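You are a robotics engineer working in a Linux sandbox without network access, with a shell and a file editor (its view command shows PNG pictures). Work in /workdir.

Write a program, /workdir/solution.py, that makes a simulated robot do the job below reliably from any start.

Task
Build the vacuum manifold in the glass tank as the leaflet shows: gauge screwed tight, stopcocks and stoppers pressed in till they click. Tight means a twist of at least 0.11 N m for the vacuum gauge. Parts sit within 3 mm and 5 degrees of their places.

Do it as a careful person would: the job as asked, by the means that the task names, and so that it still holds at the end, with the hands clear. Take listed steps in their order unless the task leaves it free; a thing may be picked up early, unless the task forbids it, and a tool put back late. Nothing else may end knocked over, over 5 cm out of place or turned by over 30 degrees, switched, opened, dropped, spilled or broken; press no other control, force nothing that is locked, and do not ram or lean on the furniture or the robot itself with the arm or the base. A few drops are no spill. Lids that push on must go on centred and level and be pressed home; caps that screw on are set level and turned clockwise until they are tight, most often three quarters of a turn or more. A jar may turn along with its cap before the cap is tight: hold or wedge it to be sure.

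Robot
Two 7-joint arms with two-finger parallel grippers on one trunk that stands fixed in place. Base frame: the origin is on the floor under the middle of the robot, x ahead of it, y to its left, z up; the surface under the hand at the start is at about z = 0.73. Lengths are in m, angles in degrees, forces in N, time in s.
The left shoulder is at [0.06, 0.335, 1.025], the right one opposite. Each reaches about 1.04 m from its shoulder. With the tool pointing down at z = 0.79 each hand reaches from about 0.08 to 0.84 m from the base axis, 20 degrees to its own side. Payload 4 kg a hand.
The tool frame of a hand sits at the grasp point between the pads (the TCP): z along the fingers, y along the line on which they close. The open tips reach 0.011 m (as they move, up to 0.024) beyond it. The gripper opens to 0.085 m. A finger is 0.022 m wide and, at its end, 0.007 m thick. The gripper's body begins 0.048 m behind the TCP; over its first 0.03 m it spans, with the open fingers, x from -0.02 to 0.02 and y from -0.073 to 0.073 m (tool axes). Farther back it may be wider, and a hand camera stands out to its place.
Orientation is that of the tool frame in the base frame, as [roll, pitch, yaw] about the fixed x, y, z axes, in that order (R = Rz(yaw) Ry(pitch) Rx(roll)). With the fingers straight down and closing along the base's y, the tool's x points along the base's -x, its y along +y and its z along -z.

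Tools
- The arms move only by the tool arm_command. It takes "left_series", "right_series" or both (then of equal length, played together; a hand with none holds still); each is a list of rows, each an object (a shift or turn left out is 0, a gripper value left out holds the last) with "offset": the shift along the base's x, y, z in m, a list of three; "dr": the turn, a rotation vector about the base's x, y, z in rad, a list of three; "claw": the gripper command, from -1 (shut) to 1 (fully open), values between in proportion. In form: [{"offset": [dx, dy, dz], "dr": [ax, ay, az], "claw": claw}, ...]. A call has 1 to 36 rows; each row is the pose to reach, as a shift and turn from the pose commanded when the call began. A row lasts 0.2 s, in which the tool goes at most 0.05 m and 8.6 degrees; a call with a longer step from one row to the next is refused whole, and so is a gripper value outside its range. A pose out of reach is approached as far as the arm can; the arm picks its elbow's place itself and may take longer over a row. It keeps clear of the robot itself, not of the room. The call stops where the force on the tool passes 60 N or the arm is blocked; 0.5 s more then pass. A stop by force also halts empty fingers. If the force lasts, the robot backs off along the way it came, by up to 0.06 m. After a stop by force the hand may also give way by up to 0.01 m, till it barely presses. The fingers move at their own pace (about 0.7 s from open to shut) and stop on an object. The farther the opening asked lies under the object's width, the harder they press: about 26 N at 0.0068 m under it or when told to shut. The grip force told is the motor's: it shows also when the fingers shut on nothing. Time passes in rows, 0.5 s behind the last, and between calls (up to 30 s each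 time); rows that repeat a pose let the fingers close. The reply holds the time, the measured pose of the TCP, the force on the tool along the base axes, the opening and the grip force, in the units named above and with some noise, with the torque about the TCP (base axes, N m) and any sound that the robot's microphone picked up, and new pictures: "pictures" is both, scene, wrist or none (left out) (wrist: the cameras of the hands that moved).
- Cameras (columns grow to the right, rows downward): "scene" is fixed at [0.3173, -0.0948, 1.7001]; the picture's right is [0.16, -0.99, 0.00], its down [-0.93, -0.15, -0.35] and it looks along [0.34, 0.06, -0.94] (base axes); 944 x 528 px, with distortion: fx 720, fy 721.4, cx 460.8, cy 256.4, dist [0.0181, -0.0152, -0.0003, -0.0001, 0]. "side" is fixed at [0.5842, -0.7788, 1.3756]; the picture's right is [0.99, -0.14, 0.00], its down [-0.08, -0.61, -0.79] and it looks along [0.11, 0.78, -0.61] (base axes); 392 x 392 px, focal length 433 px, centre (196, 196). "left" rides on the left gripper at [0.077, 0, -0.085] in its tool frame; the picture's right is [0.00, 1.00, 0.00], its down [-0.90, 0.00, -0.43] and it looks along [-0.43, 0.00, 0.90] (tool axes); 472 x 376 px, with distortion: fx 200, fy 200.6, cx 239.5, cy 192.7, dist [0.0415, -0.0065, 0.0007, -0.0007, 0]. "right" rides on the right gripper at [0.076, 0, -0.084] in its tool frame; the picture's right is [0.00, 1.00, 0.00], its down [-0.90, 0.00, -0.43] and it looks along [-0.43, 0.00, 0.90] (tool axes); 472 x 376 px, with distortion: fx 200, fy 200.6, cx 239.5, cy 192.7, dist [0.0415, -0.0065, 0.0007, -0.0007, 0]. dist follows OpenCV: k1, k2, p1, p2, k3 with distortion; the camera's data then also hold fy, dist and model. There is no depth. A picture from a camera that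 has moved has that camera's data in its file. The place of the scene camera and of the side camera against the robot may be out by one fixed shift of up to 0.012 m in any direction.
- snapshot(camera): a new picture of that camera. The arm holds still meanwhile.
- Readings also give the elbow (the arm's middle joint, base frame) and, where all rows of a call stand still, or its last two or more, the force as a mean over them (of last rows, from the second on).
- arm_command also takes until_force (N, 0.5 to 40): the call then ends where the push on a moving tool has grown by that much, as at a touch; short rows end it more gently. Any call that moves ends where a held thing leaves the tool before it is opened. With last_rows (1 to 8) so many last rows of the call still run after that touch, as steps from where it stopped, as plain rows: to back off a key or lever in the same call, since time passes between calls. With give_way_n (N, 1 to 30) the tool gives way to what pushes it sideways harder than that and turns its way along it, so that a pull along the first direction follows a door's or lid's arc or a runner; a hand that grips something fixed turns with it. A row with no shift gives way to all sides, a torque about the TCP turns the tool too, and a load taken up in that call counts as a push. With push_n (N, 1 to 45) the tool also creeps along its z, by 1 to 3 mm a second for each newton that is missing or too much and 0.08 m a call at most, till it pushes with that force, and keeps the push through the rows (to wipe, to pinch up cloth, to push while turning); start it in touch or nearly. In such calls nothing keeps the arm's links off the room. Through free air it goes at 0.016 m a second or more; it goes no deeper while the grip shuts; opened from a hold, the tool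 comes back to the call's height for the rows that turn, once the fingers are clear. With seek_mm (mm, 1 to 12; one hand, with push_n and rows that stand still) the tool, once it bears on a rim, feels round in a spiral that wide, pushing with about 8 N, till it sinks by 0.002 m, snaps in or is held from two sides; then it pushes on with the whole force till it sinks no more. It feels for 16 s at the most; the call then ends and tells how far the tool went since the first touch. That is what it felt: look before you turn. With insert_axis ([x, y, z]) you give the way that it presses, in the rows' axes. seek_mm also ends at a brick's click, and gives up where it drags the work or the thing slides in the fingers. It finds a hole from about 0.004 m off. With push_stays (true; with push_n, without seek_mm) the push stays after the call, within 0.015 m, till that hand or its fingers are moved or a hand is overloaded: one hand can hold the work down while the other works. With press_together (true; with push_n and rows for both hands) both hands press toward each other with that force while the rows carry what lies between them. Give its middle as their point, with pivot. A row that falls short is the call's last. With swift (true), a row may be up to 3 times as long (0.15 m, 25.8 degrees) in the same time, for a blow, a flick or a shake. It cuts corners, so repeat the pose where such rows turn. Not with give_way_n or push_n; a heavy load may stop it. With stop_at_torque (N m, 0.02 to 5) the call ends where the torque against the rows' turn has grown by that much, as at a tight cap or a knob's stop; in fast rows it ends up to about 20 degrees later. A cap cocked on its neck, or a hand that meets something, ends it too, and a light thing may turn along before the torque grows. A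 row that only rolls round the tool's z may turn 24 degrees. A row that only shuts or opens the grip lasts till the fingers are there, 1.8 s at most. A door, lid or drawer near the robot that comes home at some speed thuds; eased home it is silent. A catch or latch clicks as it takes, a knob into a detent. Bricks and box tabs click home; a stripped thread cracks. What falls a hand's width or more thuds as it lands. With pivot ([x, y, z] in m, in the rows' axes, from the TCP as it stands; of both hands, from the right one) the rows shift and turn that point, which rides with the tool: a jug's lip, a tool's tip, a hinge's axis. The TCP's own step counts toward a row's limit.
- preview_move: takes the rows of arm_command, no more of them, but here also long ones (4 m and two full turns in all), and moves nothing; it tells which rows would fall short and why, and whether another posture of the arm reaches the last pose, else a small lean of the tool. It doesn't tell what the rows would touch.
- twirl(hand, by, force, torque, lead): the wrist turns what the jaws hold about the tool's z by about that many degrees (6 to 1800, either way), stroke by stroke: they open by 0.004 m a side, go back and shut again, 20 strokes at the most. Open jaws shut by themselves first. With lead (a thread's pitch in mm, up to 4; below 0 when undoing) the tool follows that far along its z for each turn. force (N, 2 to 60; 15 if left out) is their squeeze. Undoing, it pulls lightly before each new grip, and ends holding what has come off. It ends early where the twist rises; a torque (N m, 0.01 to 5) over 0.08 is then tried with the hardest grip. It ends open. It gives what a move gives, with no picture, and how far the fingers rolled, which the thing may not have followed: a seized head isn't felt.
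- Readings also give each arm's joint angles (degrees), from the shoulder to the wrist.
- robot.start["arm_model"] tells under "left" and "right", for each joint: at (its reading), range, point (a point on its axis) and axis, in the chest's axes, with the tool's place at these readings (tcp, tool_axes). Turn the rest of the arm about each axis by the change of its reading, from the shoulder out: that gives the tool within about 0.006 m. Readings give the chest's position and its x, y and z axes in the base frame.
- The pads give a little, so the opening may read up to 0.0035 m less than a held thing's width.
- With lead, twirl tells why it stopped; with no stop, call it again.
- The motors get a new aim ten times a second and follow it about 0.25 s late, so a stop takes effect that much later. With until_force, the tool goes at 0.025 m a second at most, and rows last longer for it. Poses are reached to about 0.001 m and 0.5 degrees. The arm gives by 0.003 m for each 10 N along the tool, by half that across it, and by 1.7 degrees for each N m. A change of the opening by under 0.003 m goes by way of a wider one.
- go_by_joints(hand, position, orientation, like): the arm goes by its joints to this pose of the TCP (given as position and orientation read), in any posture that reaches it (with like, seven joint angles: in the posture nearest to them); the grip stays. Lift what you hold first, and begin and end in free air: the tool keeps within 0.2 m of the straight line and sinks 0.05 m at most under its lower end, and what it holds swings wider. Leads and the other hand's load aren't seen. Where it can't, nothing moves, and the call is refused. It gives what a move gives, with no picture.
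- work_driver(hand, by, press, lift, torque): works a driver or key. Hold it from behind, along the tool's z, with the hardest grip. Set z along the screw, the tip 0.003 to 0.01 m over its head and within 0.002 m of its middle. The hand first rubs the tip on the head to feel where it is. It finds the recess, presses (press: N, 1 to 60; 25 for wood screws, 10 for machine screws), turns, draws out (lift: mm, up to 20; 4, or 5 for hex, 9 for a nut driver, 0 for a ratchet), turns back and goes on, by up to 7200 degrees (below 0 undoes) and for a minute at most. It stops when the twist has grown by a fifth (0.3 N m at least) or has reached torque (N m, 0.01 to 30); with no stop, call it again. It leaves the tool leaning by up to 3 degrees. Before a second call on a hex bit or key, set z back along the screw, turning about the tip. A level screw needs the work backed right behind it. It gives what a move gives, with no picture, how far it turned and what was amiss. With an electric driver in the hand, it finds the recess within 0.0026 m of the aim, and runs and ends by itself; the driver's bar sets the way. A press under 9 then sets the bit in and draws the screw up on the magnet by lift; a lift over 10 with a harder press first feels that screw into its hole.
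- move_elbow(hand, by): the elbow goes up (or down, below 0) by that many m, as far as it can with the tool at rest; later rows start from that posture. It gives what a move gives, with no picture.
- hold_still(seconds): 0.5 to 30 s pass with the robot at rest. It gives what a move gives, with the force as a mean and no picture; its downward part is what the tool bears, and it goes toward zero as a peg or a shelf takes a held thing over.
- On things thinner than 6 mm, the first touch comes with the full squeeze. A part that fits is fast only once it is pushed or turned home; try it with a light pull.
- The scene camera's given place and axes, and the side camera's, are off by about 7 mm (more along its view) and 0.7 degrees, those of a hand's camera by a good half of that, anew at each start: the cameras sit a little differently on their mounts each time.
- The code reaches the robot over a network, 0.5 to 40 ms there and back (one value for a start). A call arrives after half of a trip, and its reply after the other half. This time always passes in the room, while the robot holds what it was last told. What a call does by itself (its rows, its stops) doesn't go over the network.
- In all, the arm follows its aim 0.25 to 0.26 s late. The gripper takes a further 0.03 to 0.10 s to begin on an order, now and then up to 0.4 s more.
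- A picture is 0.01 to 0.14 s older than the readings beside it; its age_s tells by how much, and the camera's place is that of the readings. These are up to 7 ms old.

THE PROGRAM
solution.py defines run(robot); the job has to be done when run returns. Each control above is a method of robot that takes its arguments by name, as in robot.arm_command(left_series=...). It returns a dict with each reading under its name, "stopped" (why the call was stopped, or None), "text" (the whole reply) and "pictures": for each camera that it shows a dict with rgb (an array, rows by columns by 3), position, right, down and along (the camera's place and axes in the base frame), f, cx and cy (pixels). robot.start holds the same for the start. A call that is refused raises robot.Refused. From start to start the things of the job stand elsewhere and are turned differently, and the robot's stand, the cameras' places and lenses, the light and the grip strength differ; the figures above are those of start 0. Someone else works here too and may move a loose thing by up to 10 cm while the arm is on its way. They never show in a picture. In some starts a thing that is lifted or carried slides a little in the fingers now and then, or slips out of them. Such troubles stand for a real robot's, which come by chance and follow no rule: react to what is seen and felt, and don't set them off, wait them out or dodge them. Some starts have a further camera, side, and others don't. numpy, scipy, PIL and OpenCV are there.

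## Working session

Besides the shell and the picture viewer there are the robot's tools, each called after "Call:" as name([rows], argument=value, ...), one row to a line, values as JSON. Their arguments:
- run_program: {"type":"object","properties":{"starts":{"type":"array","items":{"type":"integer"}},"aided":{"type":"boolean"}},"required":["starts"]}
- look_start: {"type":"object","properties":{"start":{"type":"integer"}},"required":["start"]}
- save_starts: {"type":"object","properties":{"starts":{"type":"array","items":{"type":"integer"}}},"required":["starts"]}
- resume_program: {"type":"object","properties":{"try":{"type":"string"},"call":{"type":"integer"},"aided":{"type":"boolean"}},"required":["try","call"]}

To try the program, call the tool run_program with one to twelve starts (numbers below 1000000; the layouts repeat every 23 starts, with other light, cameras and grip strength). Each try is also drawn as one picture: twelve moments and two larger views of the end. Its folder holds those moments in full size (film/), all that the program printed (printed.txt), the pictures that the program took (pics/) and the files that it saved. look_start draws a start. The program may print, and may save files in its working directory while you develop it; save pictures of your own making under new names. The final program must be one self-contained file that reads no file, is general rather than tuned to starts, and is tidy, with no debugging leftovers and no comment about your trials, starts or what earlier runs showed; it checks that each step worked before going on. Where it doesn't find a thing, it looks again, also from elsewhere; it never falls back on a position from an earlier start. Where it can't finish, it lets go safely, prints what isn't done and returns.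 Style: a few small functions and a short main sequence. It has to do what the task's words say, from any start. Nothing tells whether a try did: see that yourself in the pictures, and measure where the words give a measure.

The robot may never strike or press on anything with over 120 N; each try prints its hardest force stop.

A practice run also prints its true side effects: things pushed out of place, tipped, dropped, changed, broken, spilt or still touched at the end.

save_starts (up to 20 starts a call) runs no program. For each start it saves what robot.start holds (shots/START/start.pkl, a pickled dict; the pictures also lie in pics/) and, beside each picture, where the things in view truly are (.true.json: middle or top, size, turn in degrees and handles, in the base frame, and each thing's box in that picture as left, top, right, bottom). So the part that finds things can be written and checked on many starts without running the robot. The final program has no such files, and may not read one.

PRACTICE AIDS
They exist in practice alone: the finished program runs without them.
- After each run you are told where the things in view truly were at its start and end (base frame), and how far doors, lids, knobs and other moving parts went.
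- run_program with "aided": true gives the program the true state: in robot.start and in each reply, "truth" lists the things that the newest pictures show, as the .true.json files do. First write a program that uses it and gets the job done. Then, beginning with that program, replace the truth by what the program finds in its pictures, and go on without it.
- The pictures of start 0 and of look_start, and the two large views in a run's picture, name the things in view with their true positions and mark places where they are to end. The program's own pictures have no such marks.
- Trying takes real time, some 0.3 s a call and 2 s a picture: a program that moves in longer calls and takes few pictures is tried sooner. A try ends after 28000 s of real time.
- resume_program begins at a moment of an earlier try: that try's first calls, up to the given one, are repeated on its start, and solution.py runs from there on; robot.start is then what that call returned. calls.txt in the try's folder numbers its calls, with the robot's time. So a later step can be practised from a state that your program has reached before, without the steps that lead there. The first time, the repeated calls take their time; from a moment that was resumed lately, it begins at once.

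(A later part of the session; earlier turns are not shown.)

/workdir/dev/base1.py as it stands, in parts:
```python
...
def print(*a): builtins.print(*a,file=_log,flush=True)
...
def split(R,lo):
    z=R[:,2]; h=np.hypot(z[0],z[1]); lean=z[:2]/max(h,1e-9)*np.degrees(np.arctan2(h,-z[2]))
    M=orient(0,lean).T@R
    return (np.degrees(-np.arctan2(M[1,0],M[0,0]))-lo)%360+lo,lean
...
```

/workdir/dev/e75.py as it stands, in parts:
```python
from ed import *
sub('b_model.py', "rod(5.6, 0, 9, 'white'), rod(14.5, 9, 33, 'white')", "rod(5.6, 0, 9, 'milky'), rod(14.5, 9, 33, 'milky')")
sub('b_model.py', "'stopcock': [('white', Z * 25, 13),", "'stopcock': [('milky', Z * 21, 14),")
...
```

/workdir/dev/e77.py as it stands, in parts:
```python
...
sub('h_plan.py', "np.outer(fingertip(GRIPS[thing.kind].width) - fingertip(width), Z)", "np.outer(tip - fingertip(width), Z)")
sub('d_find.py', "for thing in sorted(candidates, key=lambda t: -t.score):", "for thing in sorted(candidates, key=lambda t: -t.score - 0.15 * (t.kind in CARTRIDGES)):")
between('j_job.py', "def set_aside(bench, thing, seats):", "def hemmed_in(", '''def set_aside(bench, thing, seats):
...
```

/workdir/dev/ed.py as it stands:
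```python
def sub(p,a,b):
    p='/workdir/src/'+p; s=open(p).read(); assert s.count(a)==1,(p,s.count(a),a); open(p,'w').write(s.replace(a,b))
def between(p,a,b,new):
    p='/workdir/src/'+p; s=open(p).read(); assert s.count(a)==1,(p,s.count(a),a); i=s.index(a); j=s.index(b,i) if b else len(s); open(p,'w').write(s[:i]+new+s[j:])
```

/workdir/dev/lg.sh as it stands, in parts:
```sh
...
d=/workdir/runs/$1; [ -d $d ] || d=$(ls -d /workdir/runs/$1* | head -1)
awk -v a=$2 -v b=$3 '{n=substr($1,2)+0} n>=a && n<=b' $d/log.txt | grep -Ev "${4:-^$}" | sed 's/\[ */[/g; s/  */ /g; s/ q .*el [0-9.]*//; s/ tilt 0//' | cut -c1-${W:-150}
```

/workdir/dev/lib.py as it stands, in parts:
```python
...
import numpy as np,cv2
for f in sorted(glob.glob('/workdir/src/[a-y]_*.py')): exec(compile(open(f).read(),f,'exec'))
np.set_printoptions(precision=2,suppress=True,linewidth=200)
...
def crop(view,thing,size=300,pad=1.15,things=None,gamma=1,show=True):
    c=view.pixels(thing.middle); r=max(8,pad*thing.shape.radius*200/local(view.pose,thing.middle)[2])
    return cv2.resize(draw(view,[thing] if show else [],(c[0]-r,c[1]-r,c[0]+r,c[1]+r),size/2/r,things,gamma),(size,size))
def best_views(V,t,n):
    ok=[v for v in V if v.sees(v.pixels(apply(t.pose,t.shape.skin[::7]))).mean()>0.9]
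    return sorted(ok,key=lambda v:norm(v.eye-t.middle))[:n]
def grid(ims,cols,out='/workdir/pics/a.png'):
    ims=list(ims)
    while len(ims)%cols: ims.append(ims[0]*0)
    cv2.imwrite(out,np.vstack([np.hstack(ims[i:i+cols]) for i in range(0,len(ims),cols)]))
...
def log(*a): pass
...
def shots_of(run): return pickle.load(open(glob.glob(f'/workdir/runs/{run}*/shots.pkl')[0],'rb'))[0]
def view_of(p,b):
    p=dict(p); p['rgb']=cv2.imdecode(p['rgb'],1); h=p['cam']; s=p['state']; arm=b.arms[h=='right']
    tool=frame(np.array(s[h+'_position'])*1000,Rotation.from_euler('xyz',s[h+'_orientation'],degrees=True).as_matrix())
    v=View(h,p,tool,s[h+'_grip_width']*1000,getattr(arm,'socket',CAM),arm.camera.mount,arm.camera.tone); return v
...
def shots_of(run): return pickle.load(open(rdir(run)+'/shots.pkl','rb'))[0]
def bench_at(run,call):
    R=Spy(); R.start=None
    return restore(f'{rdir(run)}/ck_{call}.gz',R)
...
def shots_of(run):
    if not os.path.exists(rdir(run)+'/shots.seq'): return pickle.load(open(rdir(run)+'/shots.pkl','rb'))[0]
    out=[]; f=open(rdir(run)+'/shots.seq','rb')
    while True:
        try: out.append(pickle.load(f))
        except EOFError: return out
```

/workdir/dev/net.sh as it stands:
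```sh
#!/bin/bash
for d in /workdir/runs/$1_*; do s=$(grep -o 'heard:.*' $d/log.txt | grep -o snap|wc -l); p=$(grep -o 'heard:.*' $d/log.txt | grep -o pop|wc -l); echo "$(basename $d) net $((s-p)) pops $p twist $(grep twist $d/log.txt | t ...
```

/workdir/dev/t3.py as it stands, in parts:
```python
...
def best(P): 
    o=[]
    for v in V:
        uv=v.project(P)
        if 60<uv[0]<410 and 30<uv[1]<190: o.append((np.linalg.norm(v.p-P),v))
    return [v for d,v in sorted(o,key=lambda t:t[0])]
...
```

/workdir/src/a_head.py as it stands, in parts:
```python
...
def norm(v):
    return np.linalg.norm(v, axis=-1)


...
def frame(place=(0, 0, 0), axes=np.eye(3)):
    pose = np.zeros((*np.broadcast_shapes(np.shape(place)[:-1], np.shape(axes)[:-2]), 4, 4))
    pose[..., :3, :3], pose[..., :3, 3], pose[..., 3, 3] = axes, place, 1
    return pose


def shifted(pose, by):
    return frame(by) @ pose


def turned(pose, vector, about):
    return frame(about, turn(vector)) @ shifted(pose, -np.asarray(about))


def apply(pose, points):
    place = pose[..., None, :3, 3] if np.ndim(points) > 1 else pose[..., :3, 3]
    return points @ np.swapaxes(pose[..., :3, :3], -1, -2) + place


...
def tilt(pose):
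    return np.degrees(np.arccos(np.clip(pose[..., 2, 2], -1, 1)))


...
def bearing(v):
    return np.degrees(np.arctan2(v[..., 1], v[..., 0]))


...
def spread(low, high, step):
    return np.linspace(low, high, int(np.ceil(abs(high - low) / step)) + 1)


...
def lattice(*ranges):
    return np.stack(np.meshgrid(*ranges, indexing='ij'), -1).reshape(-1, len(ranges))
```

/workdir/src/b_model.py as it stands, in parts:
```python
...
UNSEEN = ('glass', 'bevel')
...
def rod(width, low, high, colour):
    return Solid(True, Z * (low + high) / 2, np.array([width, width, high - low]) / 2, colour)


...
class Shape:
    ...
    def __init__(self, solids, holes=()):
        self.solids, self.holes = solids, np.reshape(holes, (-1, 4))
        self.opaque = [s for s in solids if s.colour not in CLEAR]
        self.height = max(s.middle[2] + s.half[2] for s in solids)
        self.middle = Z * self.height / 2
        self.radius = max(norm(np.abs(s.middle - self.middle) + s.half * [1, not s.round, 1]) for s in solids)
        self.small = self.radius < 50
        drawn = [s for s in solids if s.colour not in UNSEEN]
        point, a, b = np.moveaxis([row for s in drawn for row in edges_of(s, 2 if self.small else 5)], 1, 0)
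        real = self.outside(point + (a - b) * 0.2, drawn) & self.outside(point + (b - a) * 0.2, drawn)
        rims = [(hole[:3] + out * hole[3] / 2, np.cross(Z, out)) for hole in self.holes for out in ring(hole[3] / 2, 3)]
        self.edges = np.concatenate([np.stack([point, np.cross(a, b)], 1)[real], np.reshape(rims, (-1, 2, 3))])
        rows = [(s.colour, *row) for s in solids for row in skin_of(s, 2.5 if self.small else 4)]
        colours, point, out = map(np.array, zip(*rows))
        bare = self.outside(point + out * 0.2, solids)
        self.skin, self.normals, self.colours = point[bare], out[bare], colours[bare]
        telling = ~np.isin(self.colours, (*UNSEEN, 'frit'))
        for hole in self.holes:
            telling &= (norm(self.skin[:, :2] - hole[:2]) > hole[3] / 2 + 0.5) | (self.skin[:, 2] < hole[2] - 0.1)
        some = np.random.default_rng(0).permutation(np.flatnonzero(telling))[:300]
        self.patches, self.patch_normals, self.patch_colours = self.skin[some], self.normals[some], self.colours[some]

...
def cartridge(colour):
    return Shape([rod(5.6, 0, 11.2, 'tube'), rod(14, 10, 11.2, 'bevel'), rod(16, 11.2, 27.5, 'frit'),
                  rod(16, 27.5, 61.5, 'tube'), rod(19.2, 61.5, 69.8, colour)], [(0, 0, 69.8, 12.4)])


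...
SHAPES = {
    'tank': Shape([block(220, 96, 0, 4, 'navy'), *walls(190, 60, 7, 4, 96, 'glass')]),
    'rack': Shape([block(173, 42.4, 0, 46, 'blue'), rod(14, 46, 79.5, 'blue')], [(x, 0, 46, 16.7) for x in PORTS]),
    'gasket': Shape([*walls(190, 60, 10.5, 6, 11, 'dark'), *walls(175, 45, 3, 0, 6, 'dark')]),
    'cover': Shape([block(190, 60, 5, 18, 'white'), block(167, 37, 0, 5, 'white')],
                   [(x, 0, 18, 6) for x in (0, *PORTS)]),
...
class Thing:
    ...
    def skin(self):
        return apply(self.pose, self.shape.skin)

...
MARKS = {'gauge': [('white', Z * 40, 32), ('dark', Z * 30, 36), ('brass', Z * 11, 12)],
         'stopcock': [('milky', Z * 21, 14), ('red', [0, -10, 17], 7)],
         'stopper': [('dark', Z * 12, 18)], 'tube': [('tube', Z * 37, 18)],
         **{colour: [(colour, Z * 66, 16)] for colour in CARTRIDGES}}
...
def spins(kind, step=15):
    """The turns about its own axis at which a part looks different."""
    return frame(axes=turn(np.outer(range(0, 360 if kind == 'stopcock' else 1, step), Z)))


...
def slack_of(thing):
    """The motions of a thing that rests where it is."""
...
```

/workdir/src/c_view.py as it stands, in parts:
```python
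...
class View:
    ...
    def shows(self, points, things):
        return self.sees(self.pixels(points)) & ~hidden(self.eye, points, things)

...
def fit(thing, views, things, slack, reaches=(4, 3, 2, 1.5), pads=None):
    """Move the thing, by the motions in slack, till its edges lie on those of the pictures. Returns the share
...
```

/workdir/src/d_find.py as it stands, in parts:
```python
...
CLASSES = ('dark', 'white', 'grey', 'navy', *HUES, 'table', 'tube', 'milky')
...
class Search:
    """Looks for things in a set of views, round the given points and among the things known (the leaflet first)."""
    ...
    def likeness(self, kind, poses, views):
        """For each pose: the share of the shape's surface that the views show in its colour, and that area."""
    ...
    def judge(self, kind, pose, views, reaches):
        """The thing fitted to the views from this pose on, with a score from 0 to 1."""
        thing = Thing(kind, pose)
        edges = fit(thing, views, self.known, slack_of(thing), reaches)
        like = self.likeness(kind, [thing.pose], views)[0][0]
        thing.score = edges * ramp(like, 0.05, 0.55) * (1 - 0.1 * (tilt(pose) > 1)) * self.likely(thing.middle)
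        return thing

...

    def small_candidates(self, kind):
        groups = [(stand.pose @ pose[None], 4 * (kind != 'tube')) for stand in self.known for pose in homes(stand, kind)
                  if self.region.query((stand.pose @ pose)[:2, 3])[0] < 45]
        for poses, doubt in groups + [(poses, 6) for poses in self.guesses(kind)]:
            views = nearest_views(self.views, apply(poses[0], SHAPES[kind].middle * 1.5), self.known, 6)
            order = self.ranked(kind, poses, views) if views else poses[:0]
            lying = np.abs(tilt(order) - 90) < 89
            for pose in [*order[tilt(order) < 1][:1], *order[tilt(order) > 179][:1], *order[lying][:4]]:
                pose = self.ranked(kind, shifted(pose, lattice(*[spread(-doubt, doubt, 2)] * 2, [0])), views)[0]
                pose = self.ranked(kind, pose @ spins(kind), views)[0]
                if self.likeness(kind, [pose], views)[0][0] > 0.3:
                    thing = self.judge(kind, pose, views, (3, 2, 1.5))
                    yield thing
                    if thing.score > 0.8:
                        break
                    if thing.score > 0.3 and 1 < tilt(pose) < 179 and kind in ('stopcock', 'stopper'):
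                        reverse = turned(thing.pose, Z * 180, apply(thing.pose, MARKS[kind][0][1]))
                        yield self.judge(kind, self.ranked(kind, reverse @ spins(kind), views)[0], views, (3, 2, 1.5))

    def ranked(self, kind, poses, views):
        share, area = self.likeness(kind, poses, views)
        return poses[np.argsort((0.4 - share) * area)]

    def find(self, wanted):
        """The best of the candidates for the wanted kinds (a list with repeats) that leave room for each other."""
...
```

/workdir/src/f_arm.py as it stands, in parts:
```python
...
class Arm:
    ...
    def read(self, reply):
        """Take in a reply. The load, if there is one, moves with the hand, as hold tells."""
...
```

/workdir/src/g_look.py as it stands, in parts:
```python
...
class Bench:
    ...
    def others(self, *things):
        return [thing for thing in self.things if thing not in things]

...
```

```bash
cd /workdir; cat > /tmp/v.py <<'E'
exec(open('/workdir/dev/lib.py').read())
run='048_start117'; S=shots_of(run); b,seats=bench_at(run,968)
p=[t for t in b.things if t.kind=='purple'][0]
ids=[86,88,89,90,91,227,228,229,230,231,232,84]
ims=[crop(view_of(S[i],b),p,330,1.5,show=False) for i in ids]
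grid(ims,4)
print([t for t in S[90]['state']['truth'] if 'purple' in t['name']])
E
python3 /tmp/v.py
```

```text
[{'name': 'purple cartridge', 'centre': [0.583, 0.263, 0.739], 'size': [0.02, 0.02, 0.07], 'yaw': -38.0, 'tilt': 89, 'foot_top_z': [0.725, 0.752]}]
```

View /workdir/pics/a.png

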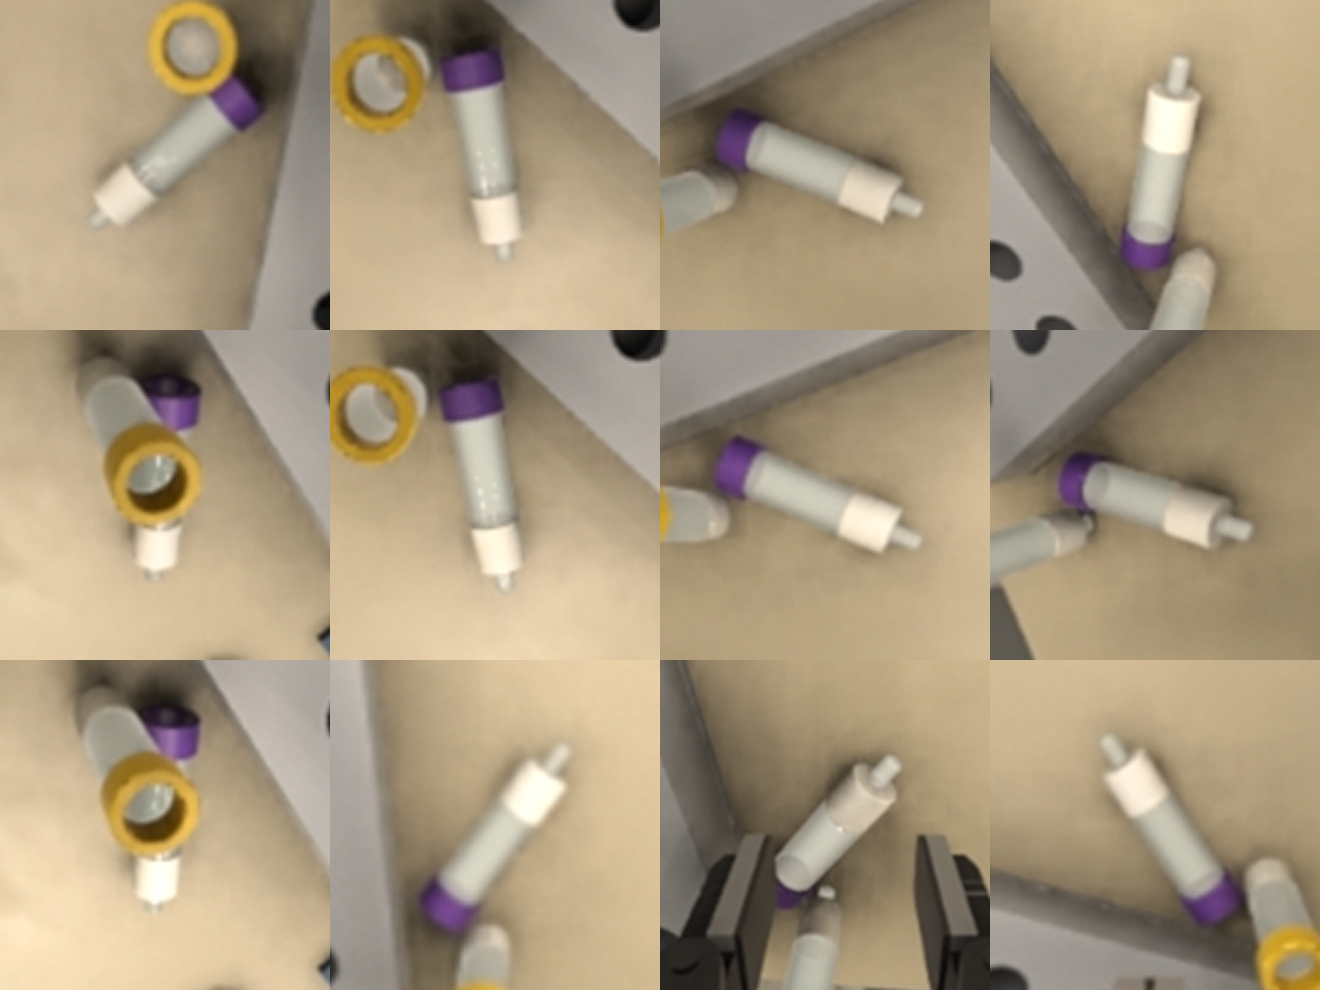

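```bash
cd /workdir; cat > /tmp/v.py <<'E'
exec(open('/workdir/dev/lib.py').read())
run='048_start117'; S=shots_of(run); b,seats=bench_at(run,968)
p=[t for t in b.things if t.kind=='purple'][0]
ids=[227,228,229,230]
V=[view_of(S[i],b) for i in ids]
known=b.others(p); pts=p.skin[::20]
s=Search(V,pts,known)
print('est yaw',bearing(p.pose[:3,2]))
for d in range(-15,16,3):
    pose=turned(p.pose,Z*d,apply(p.pose,Z*66))
    l0=s.likeness('purple',[pose],V)
    t=s.judge('purple',pose,V,(3,2,1.5)); e=fit(Thing('purple',t.pose),V,known,slack_of(t),(1.5,))
    print(d,np.ravel(l0),round(t.score,2),round(e,2),s.likeness('purple',[t.pose],V)[0],t.middle,round(bearing(t.pose[:3,2]),1))
    if d==0 or t.score>best.score: best=t
    if d==-15: best=t
ims=[crop(v,best,330,1.5) for v in V]+[crop(v,p,330,1.5) for v in V]
for v in V:
    w=copy.copy(v); c=s.backdrops[v][1]; w.rgb=np.dstack([c[...,CLASSES.index(k)] for k in ('purple','tube','white')]); ims.append(crop(w,p,330,1.5,show=False))
grid(ims,4)
E
sed -i 's/^for d in/best=Thing("purple",p.pose); best.score=0\nfor d in/; s/if d==0 or t.score/if t.score/' /tmp/v.py; python3 /tmp/v.py
```

```text
est yaw 57.00034444441264
-15 [  0.76 157.93] 0.35 0.42 [0.8] [579.46 264.35 738.88] 47.1
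-12 [  0.79 158.12] 0.39 0.43 [0.82] [580.07 263.8  739.39] 48.4
-9 [  0.81 157.18] 0.37 0.42 [0.82] [580.18 263.79 739.38] 48.4
-6 [  0.84 157.31] 0.48 0.54 [0.84] [582.01 262.15 738.68] 52.5
-3 [  0.84 156.59] 0.47 0.51 [0.85] [582.08 262.04 738.95] 52.7
0 [  0.8  156.88] 0.42 0.47 [0.8] [583.81 260.87 738.94] 56.7
3 [  0.76 156.8 ] 0.42 0.47 [0.79] [583.95 260.82 738.85] 57.1
6 [  0.74 156.97] 0.36 0.43 [0.8] [584.77 260.44 739.45] 59.5
9 [  0.72 157.45] 0.3 0.36 [0.78] [585.79 259.7  738.95] 61.9
12 [  0.69 156.98] 0.23 0.25 [0.71] [589.33 257.75 739.13] 69.5
15 [  0.63 162.1 ] 0.24 0.26 [0.7] [589.67 257.57 739.1 ] 70.0
```

View /workdir/pics/a.png

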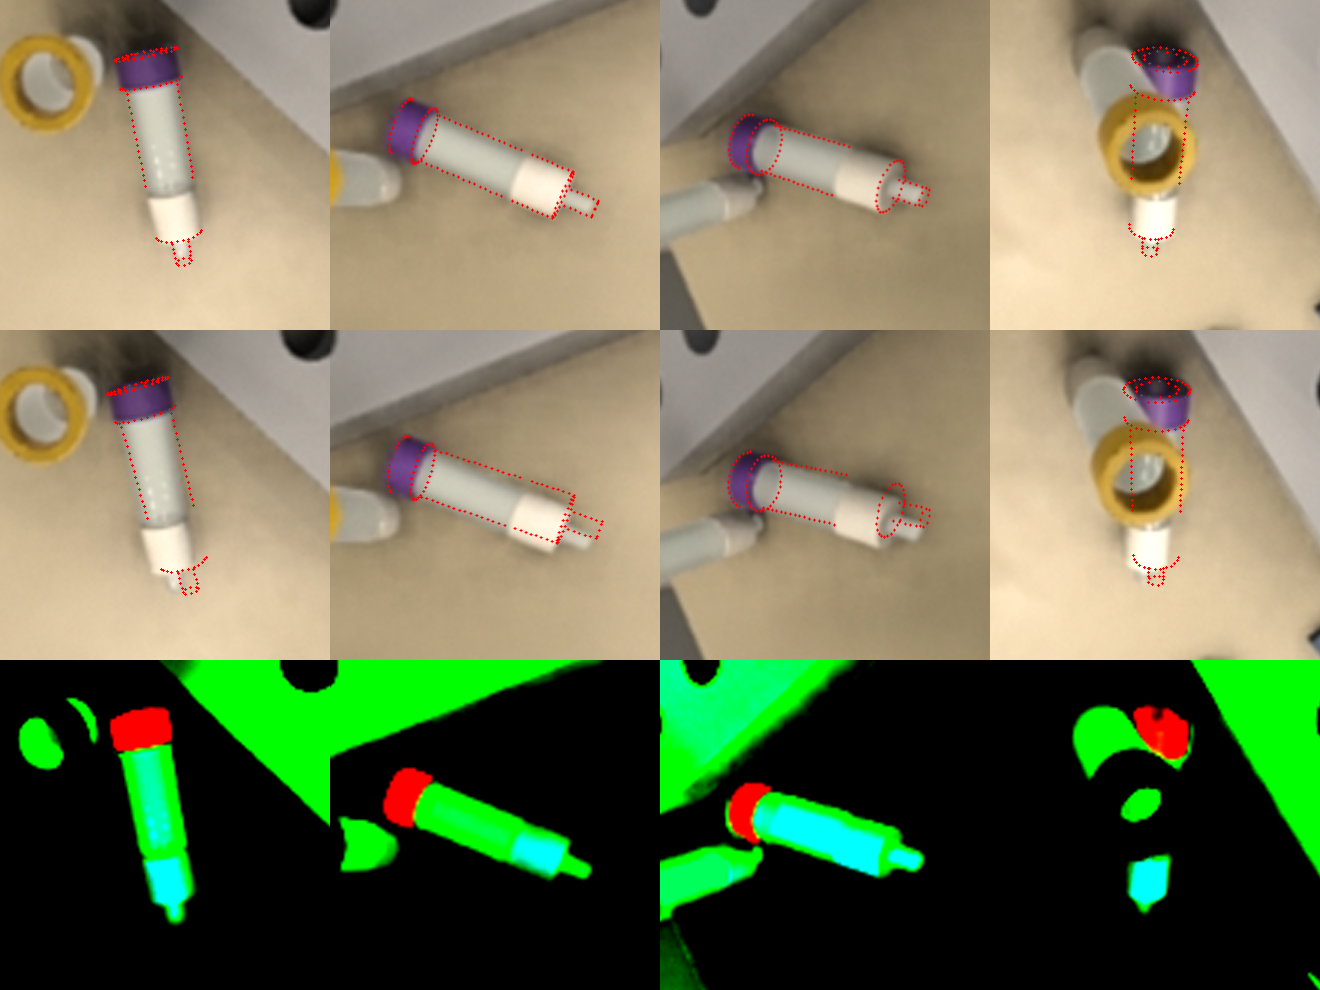

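```bash
cd /workdir; awk -F'[][ ]' '$2>=528 && $2<=1245' runs/048_start123/log.txt | sed 's/\[ */[/g; s/  */ /g; s/ q .*el [0-9.]*//' | cut -c1-170 | grep -v -E ' arm |snap|preview'; ls runs/048_start123 | grep ck_ | tr '\n' ' '; cat > /tmp/v.py <<'E'
exec(open('/workdir/dev/lib.py').read())
run='048_start123'; S=shots_of(run); b,seats=bench_at(run,1138)
p=[t for t in b.things if t.kind=='purple'][0]
ids=[i for i,s in enumerate(S) if 530<s['call']<700]
V=[view_of(S[i],b) for i in ids]; V=best_views(V,p,12)
grid([crop(v,p,260,1.8,show=False) for v in V],4)
print([t for t in S[ids[5]]['state']['truth'] if 'purple' in t['name']],bearing(p.pose[:3,2]))
E
python3 /tmp/v.py
```

```text
[530 899] TROUBLE the purple slipped in the fingers
[530 899] TROUBLE the purple slipped in the fingers
[545 912] found purple [777.2 232.5 738.2] 89 0.67 [37.1 125. -127.3] T[-0.2 -1.5 0.8] tilt 89
[602 991] found purple [776.7 232.5 738.9] 89 0.53 None T[0.3 -1.5 0.1] tilt 89
[681 1111] l go_ 0 p [388.2 570. 1004.9] w 0.1 F [-0.1, -0.2, -0.1] Mz 0.01
[686 1119] found purple [777.1 232.4 738.6] 90 0.58 None T[-0.1 -1.4 0.4] tilt 89
[699 1141] CHECKPOINT 699
[699 1141] TROUBLE no purple was found
[745 1208] found purple [777. 232.5 738.7] 90 0.67 None T[-0. -1.5 0.3] tilt 89
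[829 1327] found purple [777.4 232.1 738.9] 89 0.59 None T[-0.4 -1.1 0.1] tilt 89
[842 1348] CHECKPOINT 842
[842 1348] TROUBLE no purple was found
[894 1422] found purple [777.1 232.8 738.8] 89 0.6 None T[-0.1 -1.8 0.2] tilt 89
[967 1535] l go_ 0 p [390.8 569.7 1006.7] w 0.1 F [-0.3, 0.3, 0.1] Mz 0.02
[978 1553] r go_ 0 p [389.2 -568.1 1005.9] w 36.9 F [-0.3, -0.6, 0.2] Mz 0.0
[983 1564] found purple [777.4 231.8 738.9] 89 0.59 None T[-0.4 -0.8 0.1] tilt 89
[997 1591] CHECKPOINT 997
[997 1591] TROUBLE no purple was found
[1047 1656] found purple [777.3 232.5 738.9] 88 0.66 None T[-0.3 -1.5 0.1] tilt 89
[1126 1774] found purple [777.1 232. 738.8] 89 0.63 None T[-0.1 -1. 0.2] tilt 89
[1138 1790] found purple [777.2 232.9 738.7] 90 0.56 [0. 0.9 0.5] T[-0.2 -1.9 0.3] tilt 89
[1138 1790] CHECKPOINT 1138
[1139 1790] MOVE purple [777.2 232.9 738.7] 90 leftPINCH61 4.1 lean 99 open 83 83 to (None, array([484.8, 82.4, 739.4]), 90)
[1141 1799] seen * purple 0.81 was 0.56 [0. -0. -0.9] -0.2 T[-0.2 -1.9 0.4] tilt 89
[1143 1803] seen * purple 0.68 was 0.56 [0. -0.1 -1.3] 0.3 T[-0.3 -1.8 0.4] tilt 89
[1149 1812] hold purple 0.16 slid 0.3 3.5 change [0.1 0. 0. ] [-0. 0.1 0. ] was T[0.7 0.9 0.4] tilt 92 is T[0.6 0.8 0.4] tilt 92
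[1151 1820] hold purple 0.16 slid 0.32 5.5 change [0.2 -0. 0.2] [0. 0.3 -0. ] was T[0.9 0.6 -0. ] tilt 92 is T[0.7 0.3 0. ] tilt 92
[1152 1822] aim purple [484.8 82.4 739.4] 3
[1156 1826] left 0.6 off [1. -0.6] 3
[1167 1836] found purple [518.2 69.4 739.3] 88 0.6 [-0.2 -0. -1.6] T[0.8 -0.4 -0.3] tilt 89
[1169 1852] MOVE purple [518.2 69.4 739.3] 88 right 12.8 lean 90 open 41.4 41.4 to (None, array([478. , -120.4, 739.6]), 90)
[1171 1857] seen * purple 0.79 was 0.6 [0.2 -0.4 -4.7] 0.4 T[1. -0.3 -0.2] tilt 89
[1173 1865] seen * purple 0.72 was 0.6 [-0.4 0.4 3.8] 0.0 T[1. -0.6 0.2] tilt 89
[1180 1874] hold purple 0.29 slid 0.29 0.4 change [0.1 -0.1 0.2] [0. -0.1 -0. ] was T[0.9 -0.6 0.1] tilt 91 is T[1. -0.6 0.2] tilt 91
[1182 1878] hold purple 0.35 slid 0.34 5.4 change [0.1 -0.2 0.3] [0. -0.2 0. ] was T[0. -1.5 0.2] tilt 92 is T[0.2 -1.4 0.3] tilt 92
[1183 1880] aim purple [478. -120.4 739.6] 1
[1187 1884] left 0.7 off [0.4 0.1] 1
[1201 1898] found purple [502.5 -145.6 738.4] 89 0.66 [-1.3 -1.4 -2.1] T[0.5 -0.4 0.6] tilt 89
[1202 1898] MOVE purple [502.5 -145.6 738.4] 89 right 8.7 lean 45 open 41.4 41.4 to seat
[1204 1906] seen * purple 0.81 was 0.66 [0.2 -0.1 0.6] -0.0 T[0.4 -0.3 0.4] tilt 89
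[1206 1910] seen * purple 0.71 was 0.66 [-0.5 0.3 1.1] 0.1 T[0.9 -0.6 0.2] tilt 89
[1213 1923] hold purple 0.53 change [-0.5 0. 0.1] [-0. -0.3 -0. ] was T[0.5 0.3 1.3] tilt 2 is T[0.5 0. 1. ] tilt 2
[1213 1923] seen * cover 0.99 was 0.82 [0.4 -1.2 0. ] 0.0 T[0.3 0.5 0. ] tilt 0 dyaw 0.0
[1215 1925] hold purple 0.63 change [0.5 -0. -0.4] [0. 0.5 0. ] was T[0.1 -0.1 1.4] tilt 2 is T[0.1 0.2 1.5] tilt 2
[1215 1925] seen * cover 0.85 was 0.82 [0.1 0.7 0. ] -0.0 T[0.2 -0.2 0. ] tilt 0 dyaw 0.0
[1216 1927] aim purple [645.8 4.2 858. ] 1
[1221 1933] dab 0 [-0.3 0.3 -1.2] [0.2 0.1 -0.2]
[1226 1939] dab 1 [-0.8 0.3 -0.9] [-0. 0. -0.4]
[1229 1943] dab 2 [-0.2 0.5 -0.9] [0.1 -0.1 -0.3]
[1234 1949] dab 3 [-0.4 -1.1 -0.9] [0.1 -0. -0.4]
[1238 1954] dab 4 [1.2 -0.7 -4.4] [-0.4 -0.1 0.1]
[1239 1956] left -0.4 off [-0.4 -0.3] 1
[1242 1959] placed purple 0.73 True [0.1 0.3 0. ] [0. 0. 0.] T[0.1 0.5 0.1] tilt 0
[1242 1959] CHECKPOINT 1242
[1244 1966] MOVE yellow [709.8 357.8 764.9] 0 left 2.4 lean 8 open 41.4 41.4 to seat
ck_1138.gz ck_118.gz ck_1242.gz ck_1265.gz ck_1289.gz ck_1308.gz ck_1328.gz ck_142.gz ck_162.gz ck_182.gz ck_208.gz ck_230.gz ck_296.gz ck_318.gz ck_362.gz ck_387.gz ck_409.gz ck_473.gz ck_495.gz ck_520.gz ck_699.gz ck_77.gz ck_842.gz ck_99.gz ck_997.gz [{'name': 'purple cartridge', 'centre': [0.777, 0.231, 0.739], 'size': [0.02, 0.02, 0.07], 'yaw': 8.0, 'tilt': 89, 'foot_top_z': [0.725, 0.752]}] -81.57400436612532
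```

View /workdir/pics/a.png

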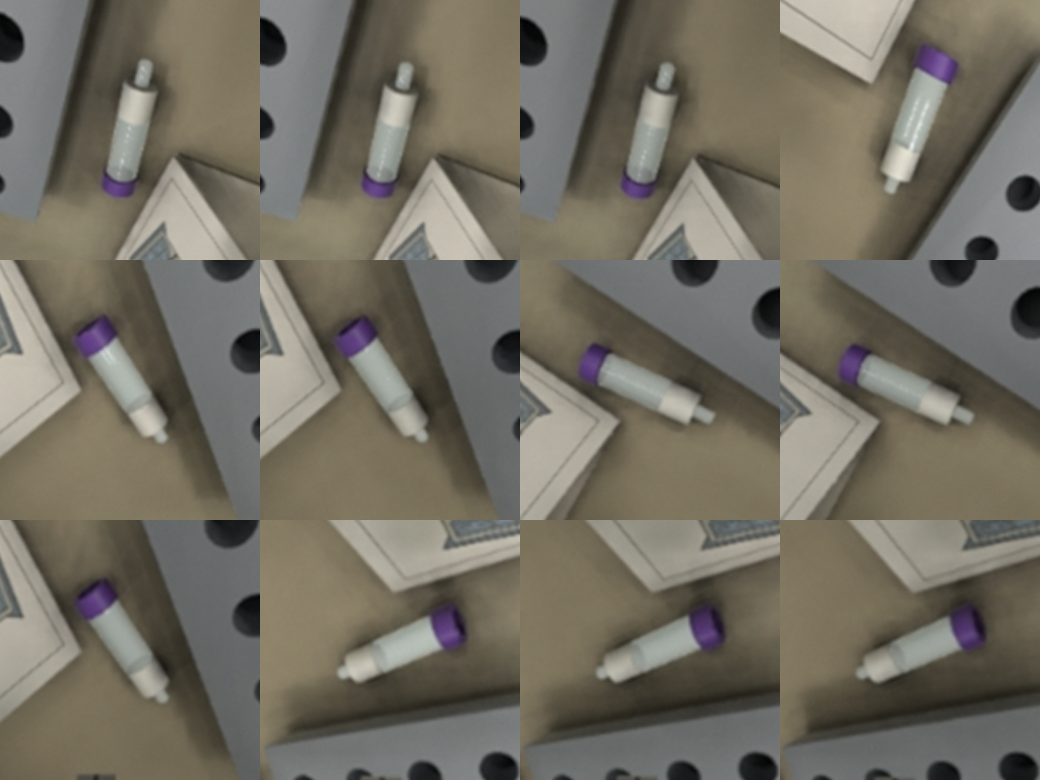

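```bash
cd /workdir; cp -r src /tmp/src_048; cat > dev/lying.py <<'E'
"""Regression: re-find lying small parts from groups of 4 successive close views."""
import sys,re
SRC=sys.argv[1] if len(sys.argv)>1 else '/workdir/src'
exec(open('/workdir/dev/lib.py').read().replace('/workdir/src',SRC))
res=[]
for d in sorted(glob.glob('/workdir/runs/04[4-8]_*')):
    run=os.path.basename(d); L=open(d+'/log.txt').read() if os.path.exists(d+'/log.txt') else ''
    ev=[(int(m.group(1)),m.group(2),np.array(m.group(3).split(),float)) for m in re.finditer(r'\[(\d+) \d+\] +found (\w+) \[([^\]]*)\] (\d+) ',L) if 40<int(m.group(4))<140 and SHAPES.get(m.group(2)) and SHAPES[m.group(2)].small]
    cks=sorted(int(f.split('ck_')[1][:-3]) for f in glob.glob(d+'/ck_*'))
    if not ev or not cks or not os.path.exists(d+'/shots.seq'): continue
    S=shots_of(run); done=set()
    for call,kind,mid in ev:
        key=(kind,*np.round(mid/15))
        if key in done: continue
        done.add(key)
        b,_=bench_at(run,max([c for c in cks if c<=call] or cks[:1]))
        probe=Thing(kind,frame(mid-SHAPES[kind].middle))
        known=[t for t in b.things if t.kind!=kind or t.seat]
        end=min([int(m.group(1)) for m in re.finditer(r'\[(\d+) \d+\] MOVE '+kind,L) if int(m.group(1))>=call] or [9999])
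        ids=[i for i,s in enumerate(S) if call-18<=s['call']<=end and not s['held']]
        V=[]
        for i in ids:
            v=view_of(S[i],b)
            if norm(v.eye-mid)<270 and v.shows(mid[None]+Z*8,known)[0]: V.append(v)
        out=[]
        for k in range(0,min(len(V),24)-2,3):
            t0=time.time(); f=Search(V[k:k+4],mid+lattice((-20,20),(-20,20),[0]),known).find([kind]); dt=time.time()-t0
            out.append(f'{f[0].score:.2f}/{norm(f[0].middle-mid):.1f}/{bearing(f[0].pose[:3,2]):.0f}' if f else 'MISS'); res.append((f[0].score if f else 0,dt))
        print(run,kind,*out,flush=True)
res=np.array(res); print(len(res),'miss',(res[:,0]==0).sum(),'mean',res[:,0].mean().round(3),'time',res[:,1].mean().round(2))
E
time python3 dev/lying.py /tmp/src_048
```

```text
047_start58 stopper 0.71/3.7/179 0.63/3.9/180 0.65/3.5/178
047_start58 stopper 0.66/0.1/134
047_start60 stopcock 0.88/52.9/0 0.85/52.9/0
047_start60 stopcock 0.81/0.1/96
047_start64 stopper 0.43/3.6/62
047_start64 gauge 0.70/0.1/-131 0.73/0.2/-130 0.71/0.2/-130
047_start64 gauge 0.63/0.2/87 0.67/0.4/86 0.65/0.3/86
047_start64 stopper 0.45/3.2/0
047_start74 yellow 0.60/0.5/86
047_start74 yellow 0.40/4.0/28
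047_start89 stopper 0.64/2.4/-133
047_start89 gauge 0.50/0.4/-23 0.67/0.4/-23 0.63/0.5/-23 0.62/0.6/-23
047_start89 gauge 0.63/0.1/-45
047_start90 stopper 0.69/0.0/-45
048_start117 purple 0.45/2.2/55 MISS MISS MISS MISS 0.41/0.2/48 0.41/4.4/57 MISS
048_start117 purple 0.41/1.2/57
048_start119 gauge 0.61/0.9/-175
048_start123 stopcock 0.84/0.1/-120 0.80/0.6/-120
048_start123 purple 0.66/0.1/-82 0.64/0.5/-82 0.48/0.9/-80 MISS MISS 0.58/0.7/-82 0.48/1.2/-81 0.65/1.0/-82
048_start123 purple MISS 0.64/0.8/-82 MISS 0.66/0.9/-82 0.45/0.4/-81 0.47/0.4/-80 0.56/0.4/-82 0.60/1.2/-82
048_start123 purple 0.61/0.0/-21
048_start123 purple 0.65/0.1/-43
54 miss 9 mean 0.512 time 0.8
real	0m48.905s
user	0m51.815s
sys	0m0.732s
```

```bash
cd /workdir; cat > /tmp/e.py <<'E'
import sys; sys.path.insert(0,'/workdir/dev')
from ed import *
sub('b_model.py',"rod(16, 11.2, 27.5, 'frit')","rod(16, 11.2, 27.5, 'milky')")
sub('b_model.py',"telling = ~np.isin(self.colours, (*UNSEEN, 'frit'))","telling = ~np.isin(self.colours, UNSEEN)")
sub('d_find.py','''                pose = self.ranked(kind, shifted(pose, lattice(*[spread(-doubt, doubt, 2)] * 2, [0])), views)[0]
                pose = self.ranked(kind, pose @ spins(kind), views)[0]
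''','''                pose = self.centred(kind, pose, doubt, views)
''')
sub('d_find.py','''    def small_candidates(self, kind):
''','''    def centred(self, kind, pose, doubt, views):
        """The pose within this doubt whose colours agree best with the views; a lying part may also swing round."""
        lying = 1 < tilt(pose) < 179
        for reach, swing in ((doubt, 12), (2, 4))[:1 + lying]:
            pose = self.ranked(kind, shifted(pose, lattice(*[spread(-reach, reach, min(2, reach / 2 + 0.1))] * 2, [0])), views)[0]
            if lying:
                swings = np.outer(np.linspace(-swing, swing, 9), Z)
                pose = self.ranked(kind, turned(pose, swings, apply(pose, MARKS[kind][0][1])), views)[0]
        return self.ranked(kind, pose @ spins(kind), views)[0]

    def small_candidates(self, kind):
''')
E
python3 /tmp/e.py; grep -n frit src/*.py; time python3 dev/lying.py
```

```text
047_start58 stopper 0.43/4.2/0 0.61/3.7/178 0.65/3.5/178
047_start58 stopper 0.67/0.1/134
047_start60 stopcock 0.88/52.9/0 0.85/52.9/0
047_start60 stopcock 0.80/0.1/96
047_start64 stopper MISS
047_start64 gauge 0.71/0.2/-131 0.73/0.1/-130 0.71/0.2/-130
047_start64 gauge 0.67/0.2/86 0.67/0.4/86 0.65/0.3/86
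047_start64 stopper 0.45/3.2/0
047_start74 yellow 0.63/0.9/86
047_start74 yellow 0.46/3.4/23
047_start89 stopper 0.64/2.4/-134
047_start89 gauge 0.50/0.4/-23 0.66/0.4/-24 0.63/0.5/-23 0.62/0.5/-24
047_start89 gauge 0.63/0.1/-45
047_start90 stopper 0.70/0.0/-45
048_start117 purple 0.46/1.8/54 0.47/2.5/53 0.49/2.5/53 0.46/2.3/53 0.44/3.4/50 0.46/2.2/53 0.45/2.5/52 0.46/2.2/51
048_start117 purple 0.50/2.1/53
048_start119 gauge 0.61/0.9/-175
048_start123 stopcock 0.84/0.2/-120 0.80/0.6/-120
048_start123 purple 0.69/0.6/-82 0.66/0.3/-82 0.65/0.4/-82 0.62/0.8/-82 0.60/0.4/-82 0.62/0.6/-82 0.60/0.9/-82 0.67/1.2/-82
048_start123 purple 0.64/0.5/-82 0.66/0.7/-82 0.61/0.5/-82 0.67/0.9/-82 0.61/0.5/-83 0.64/0.3/-82 0.62/0.3/-82 0.62/1.3/-82
048_start123 purple 0.60/0.1/-21
048_start123 purple 0.66/0.0/-43
54 miss 1 mean 0.608 time 0.93
real	0m56.371s
user	0m59.383s
sys	0m0.669s
```

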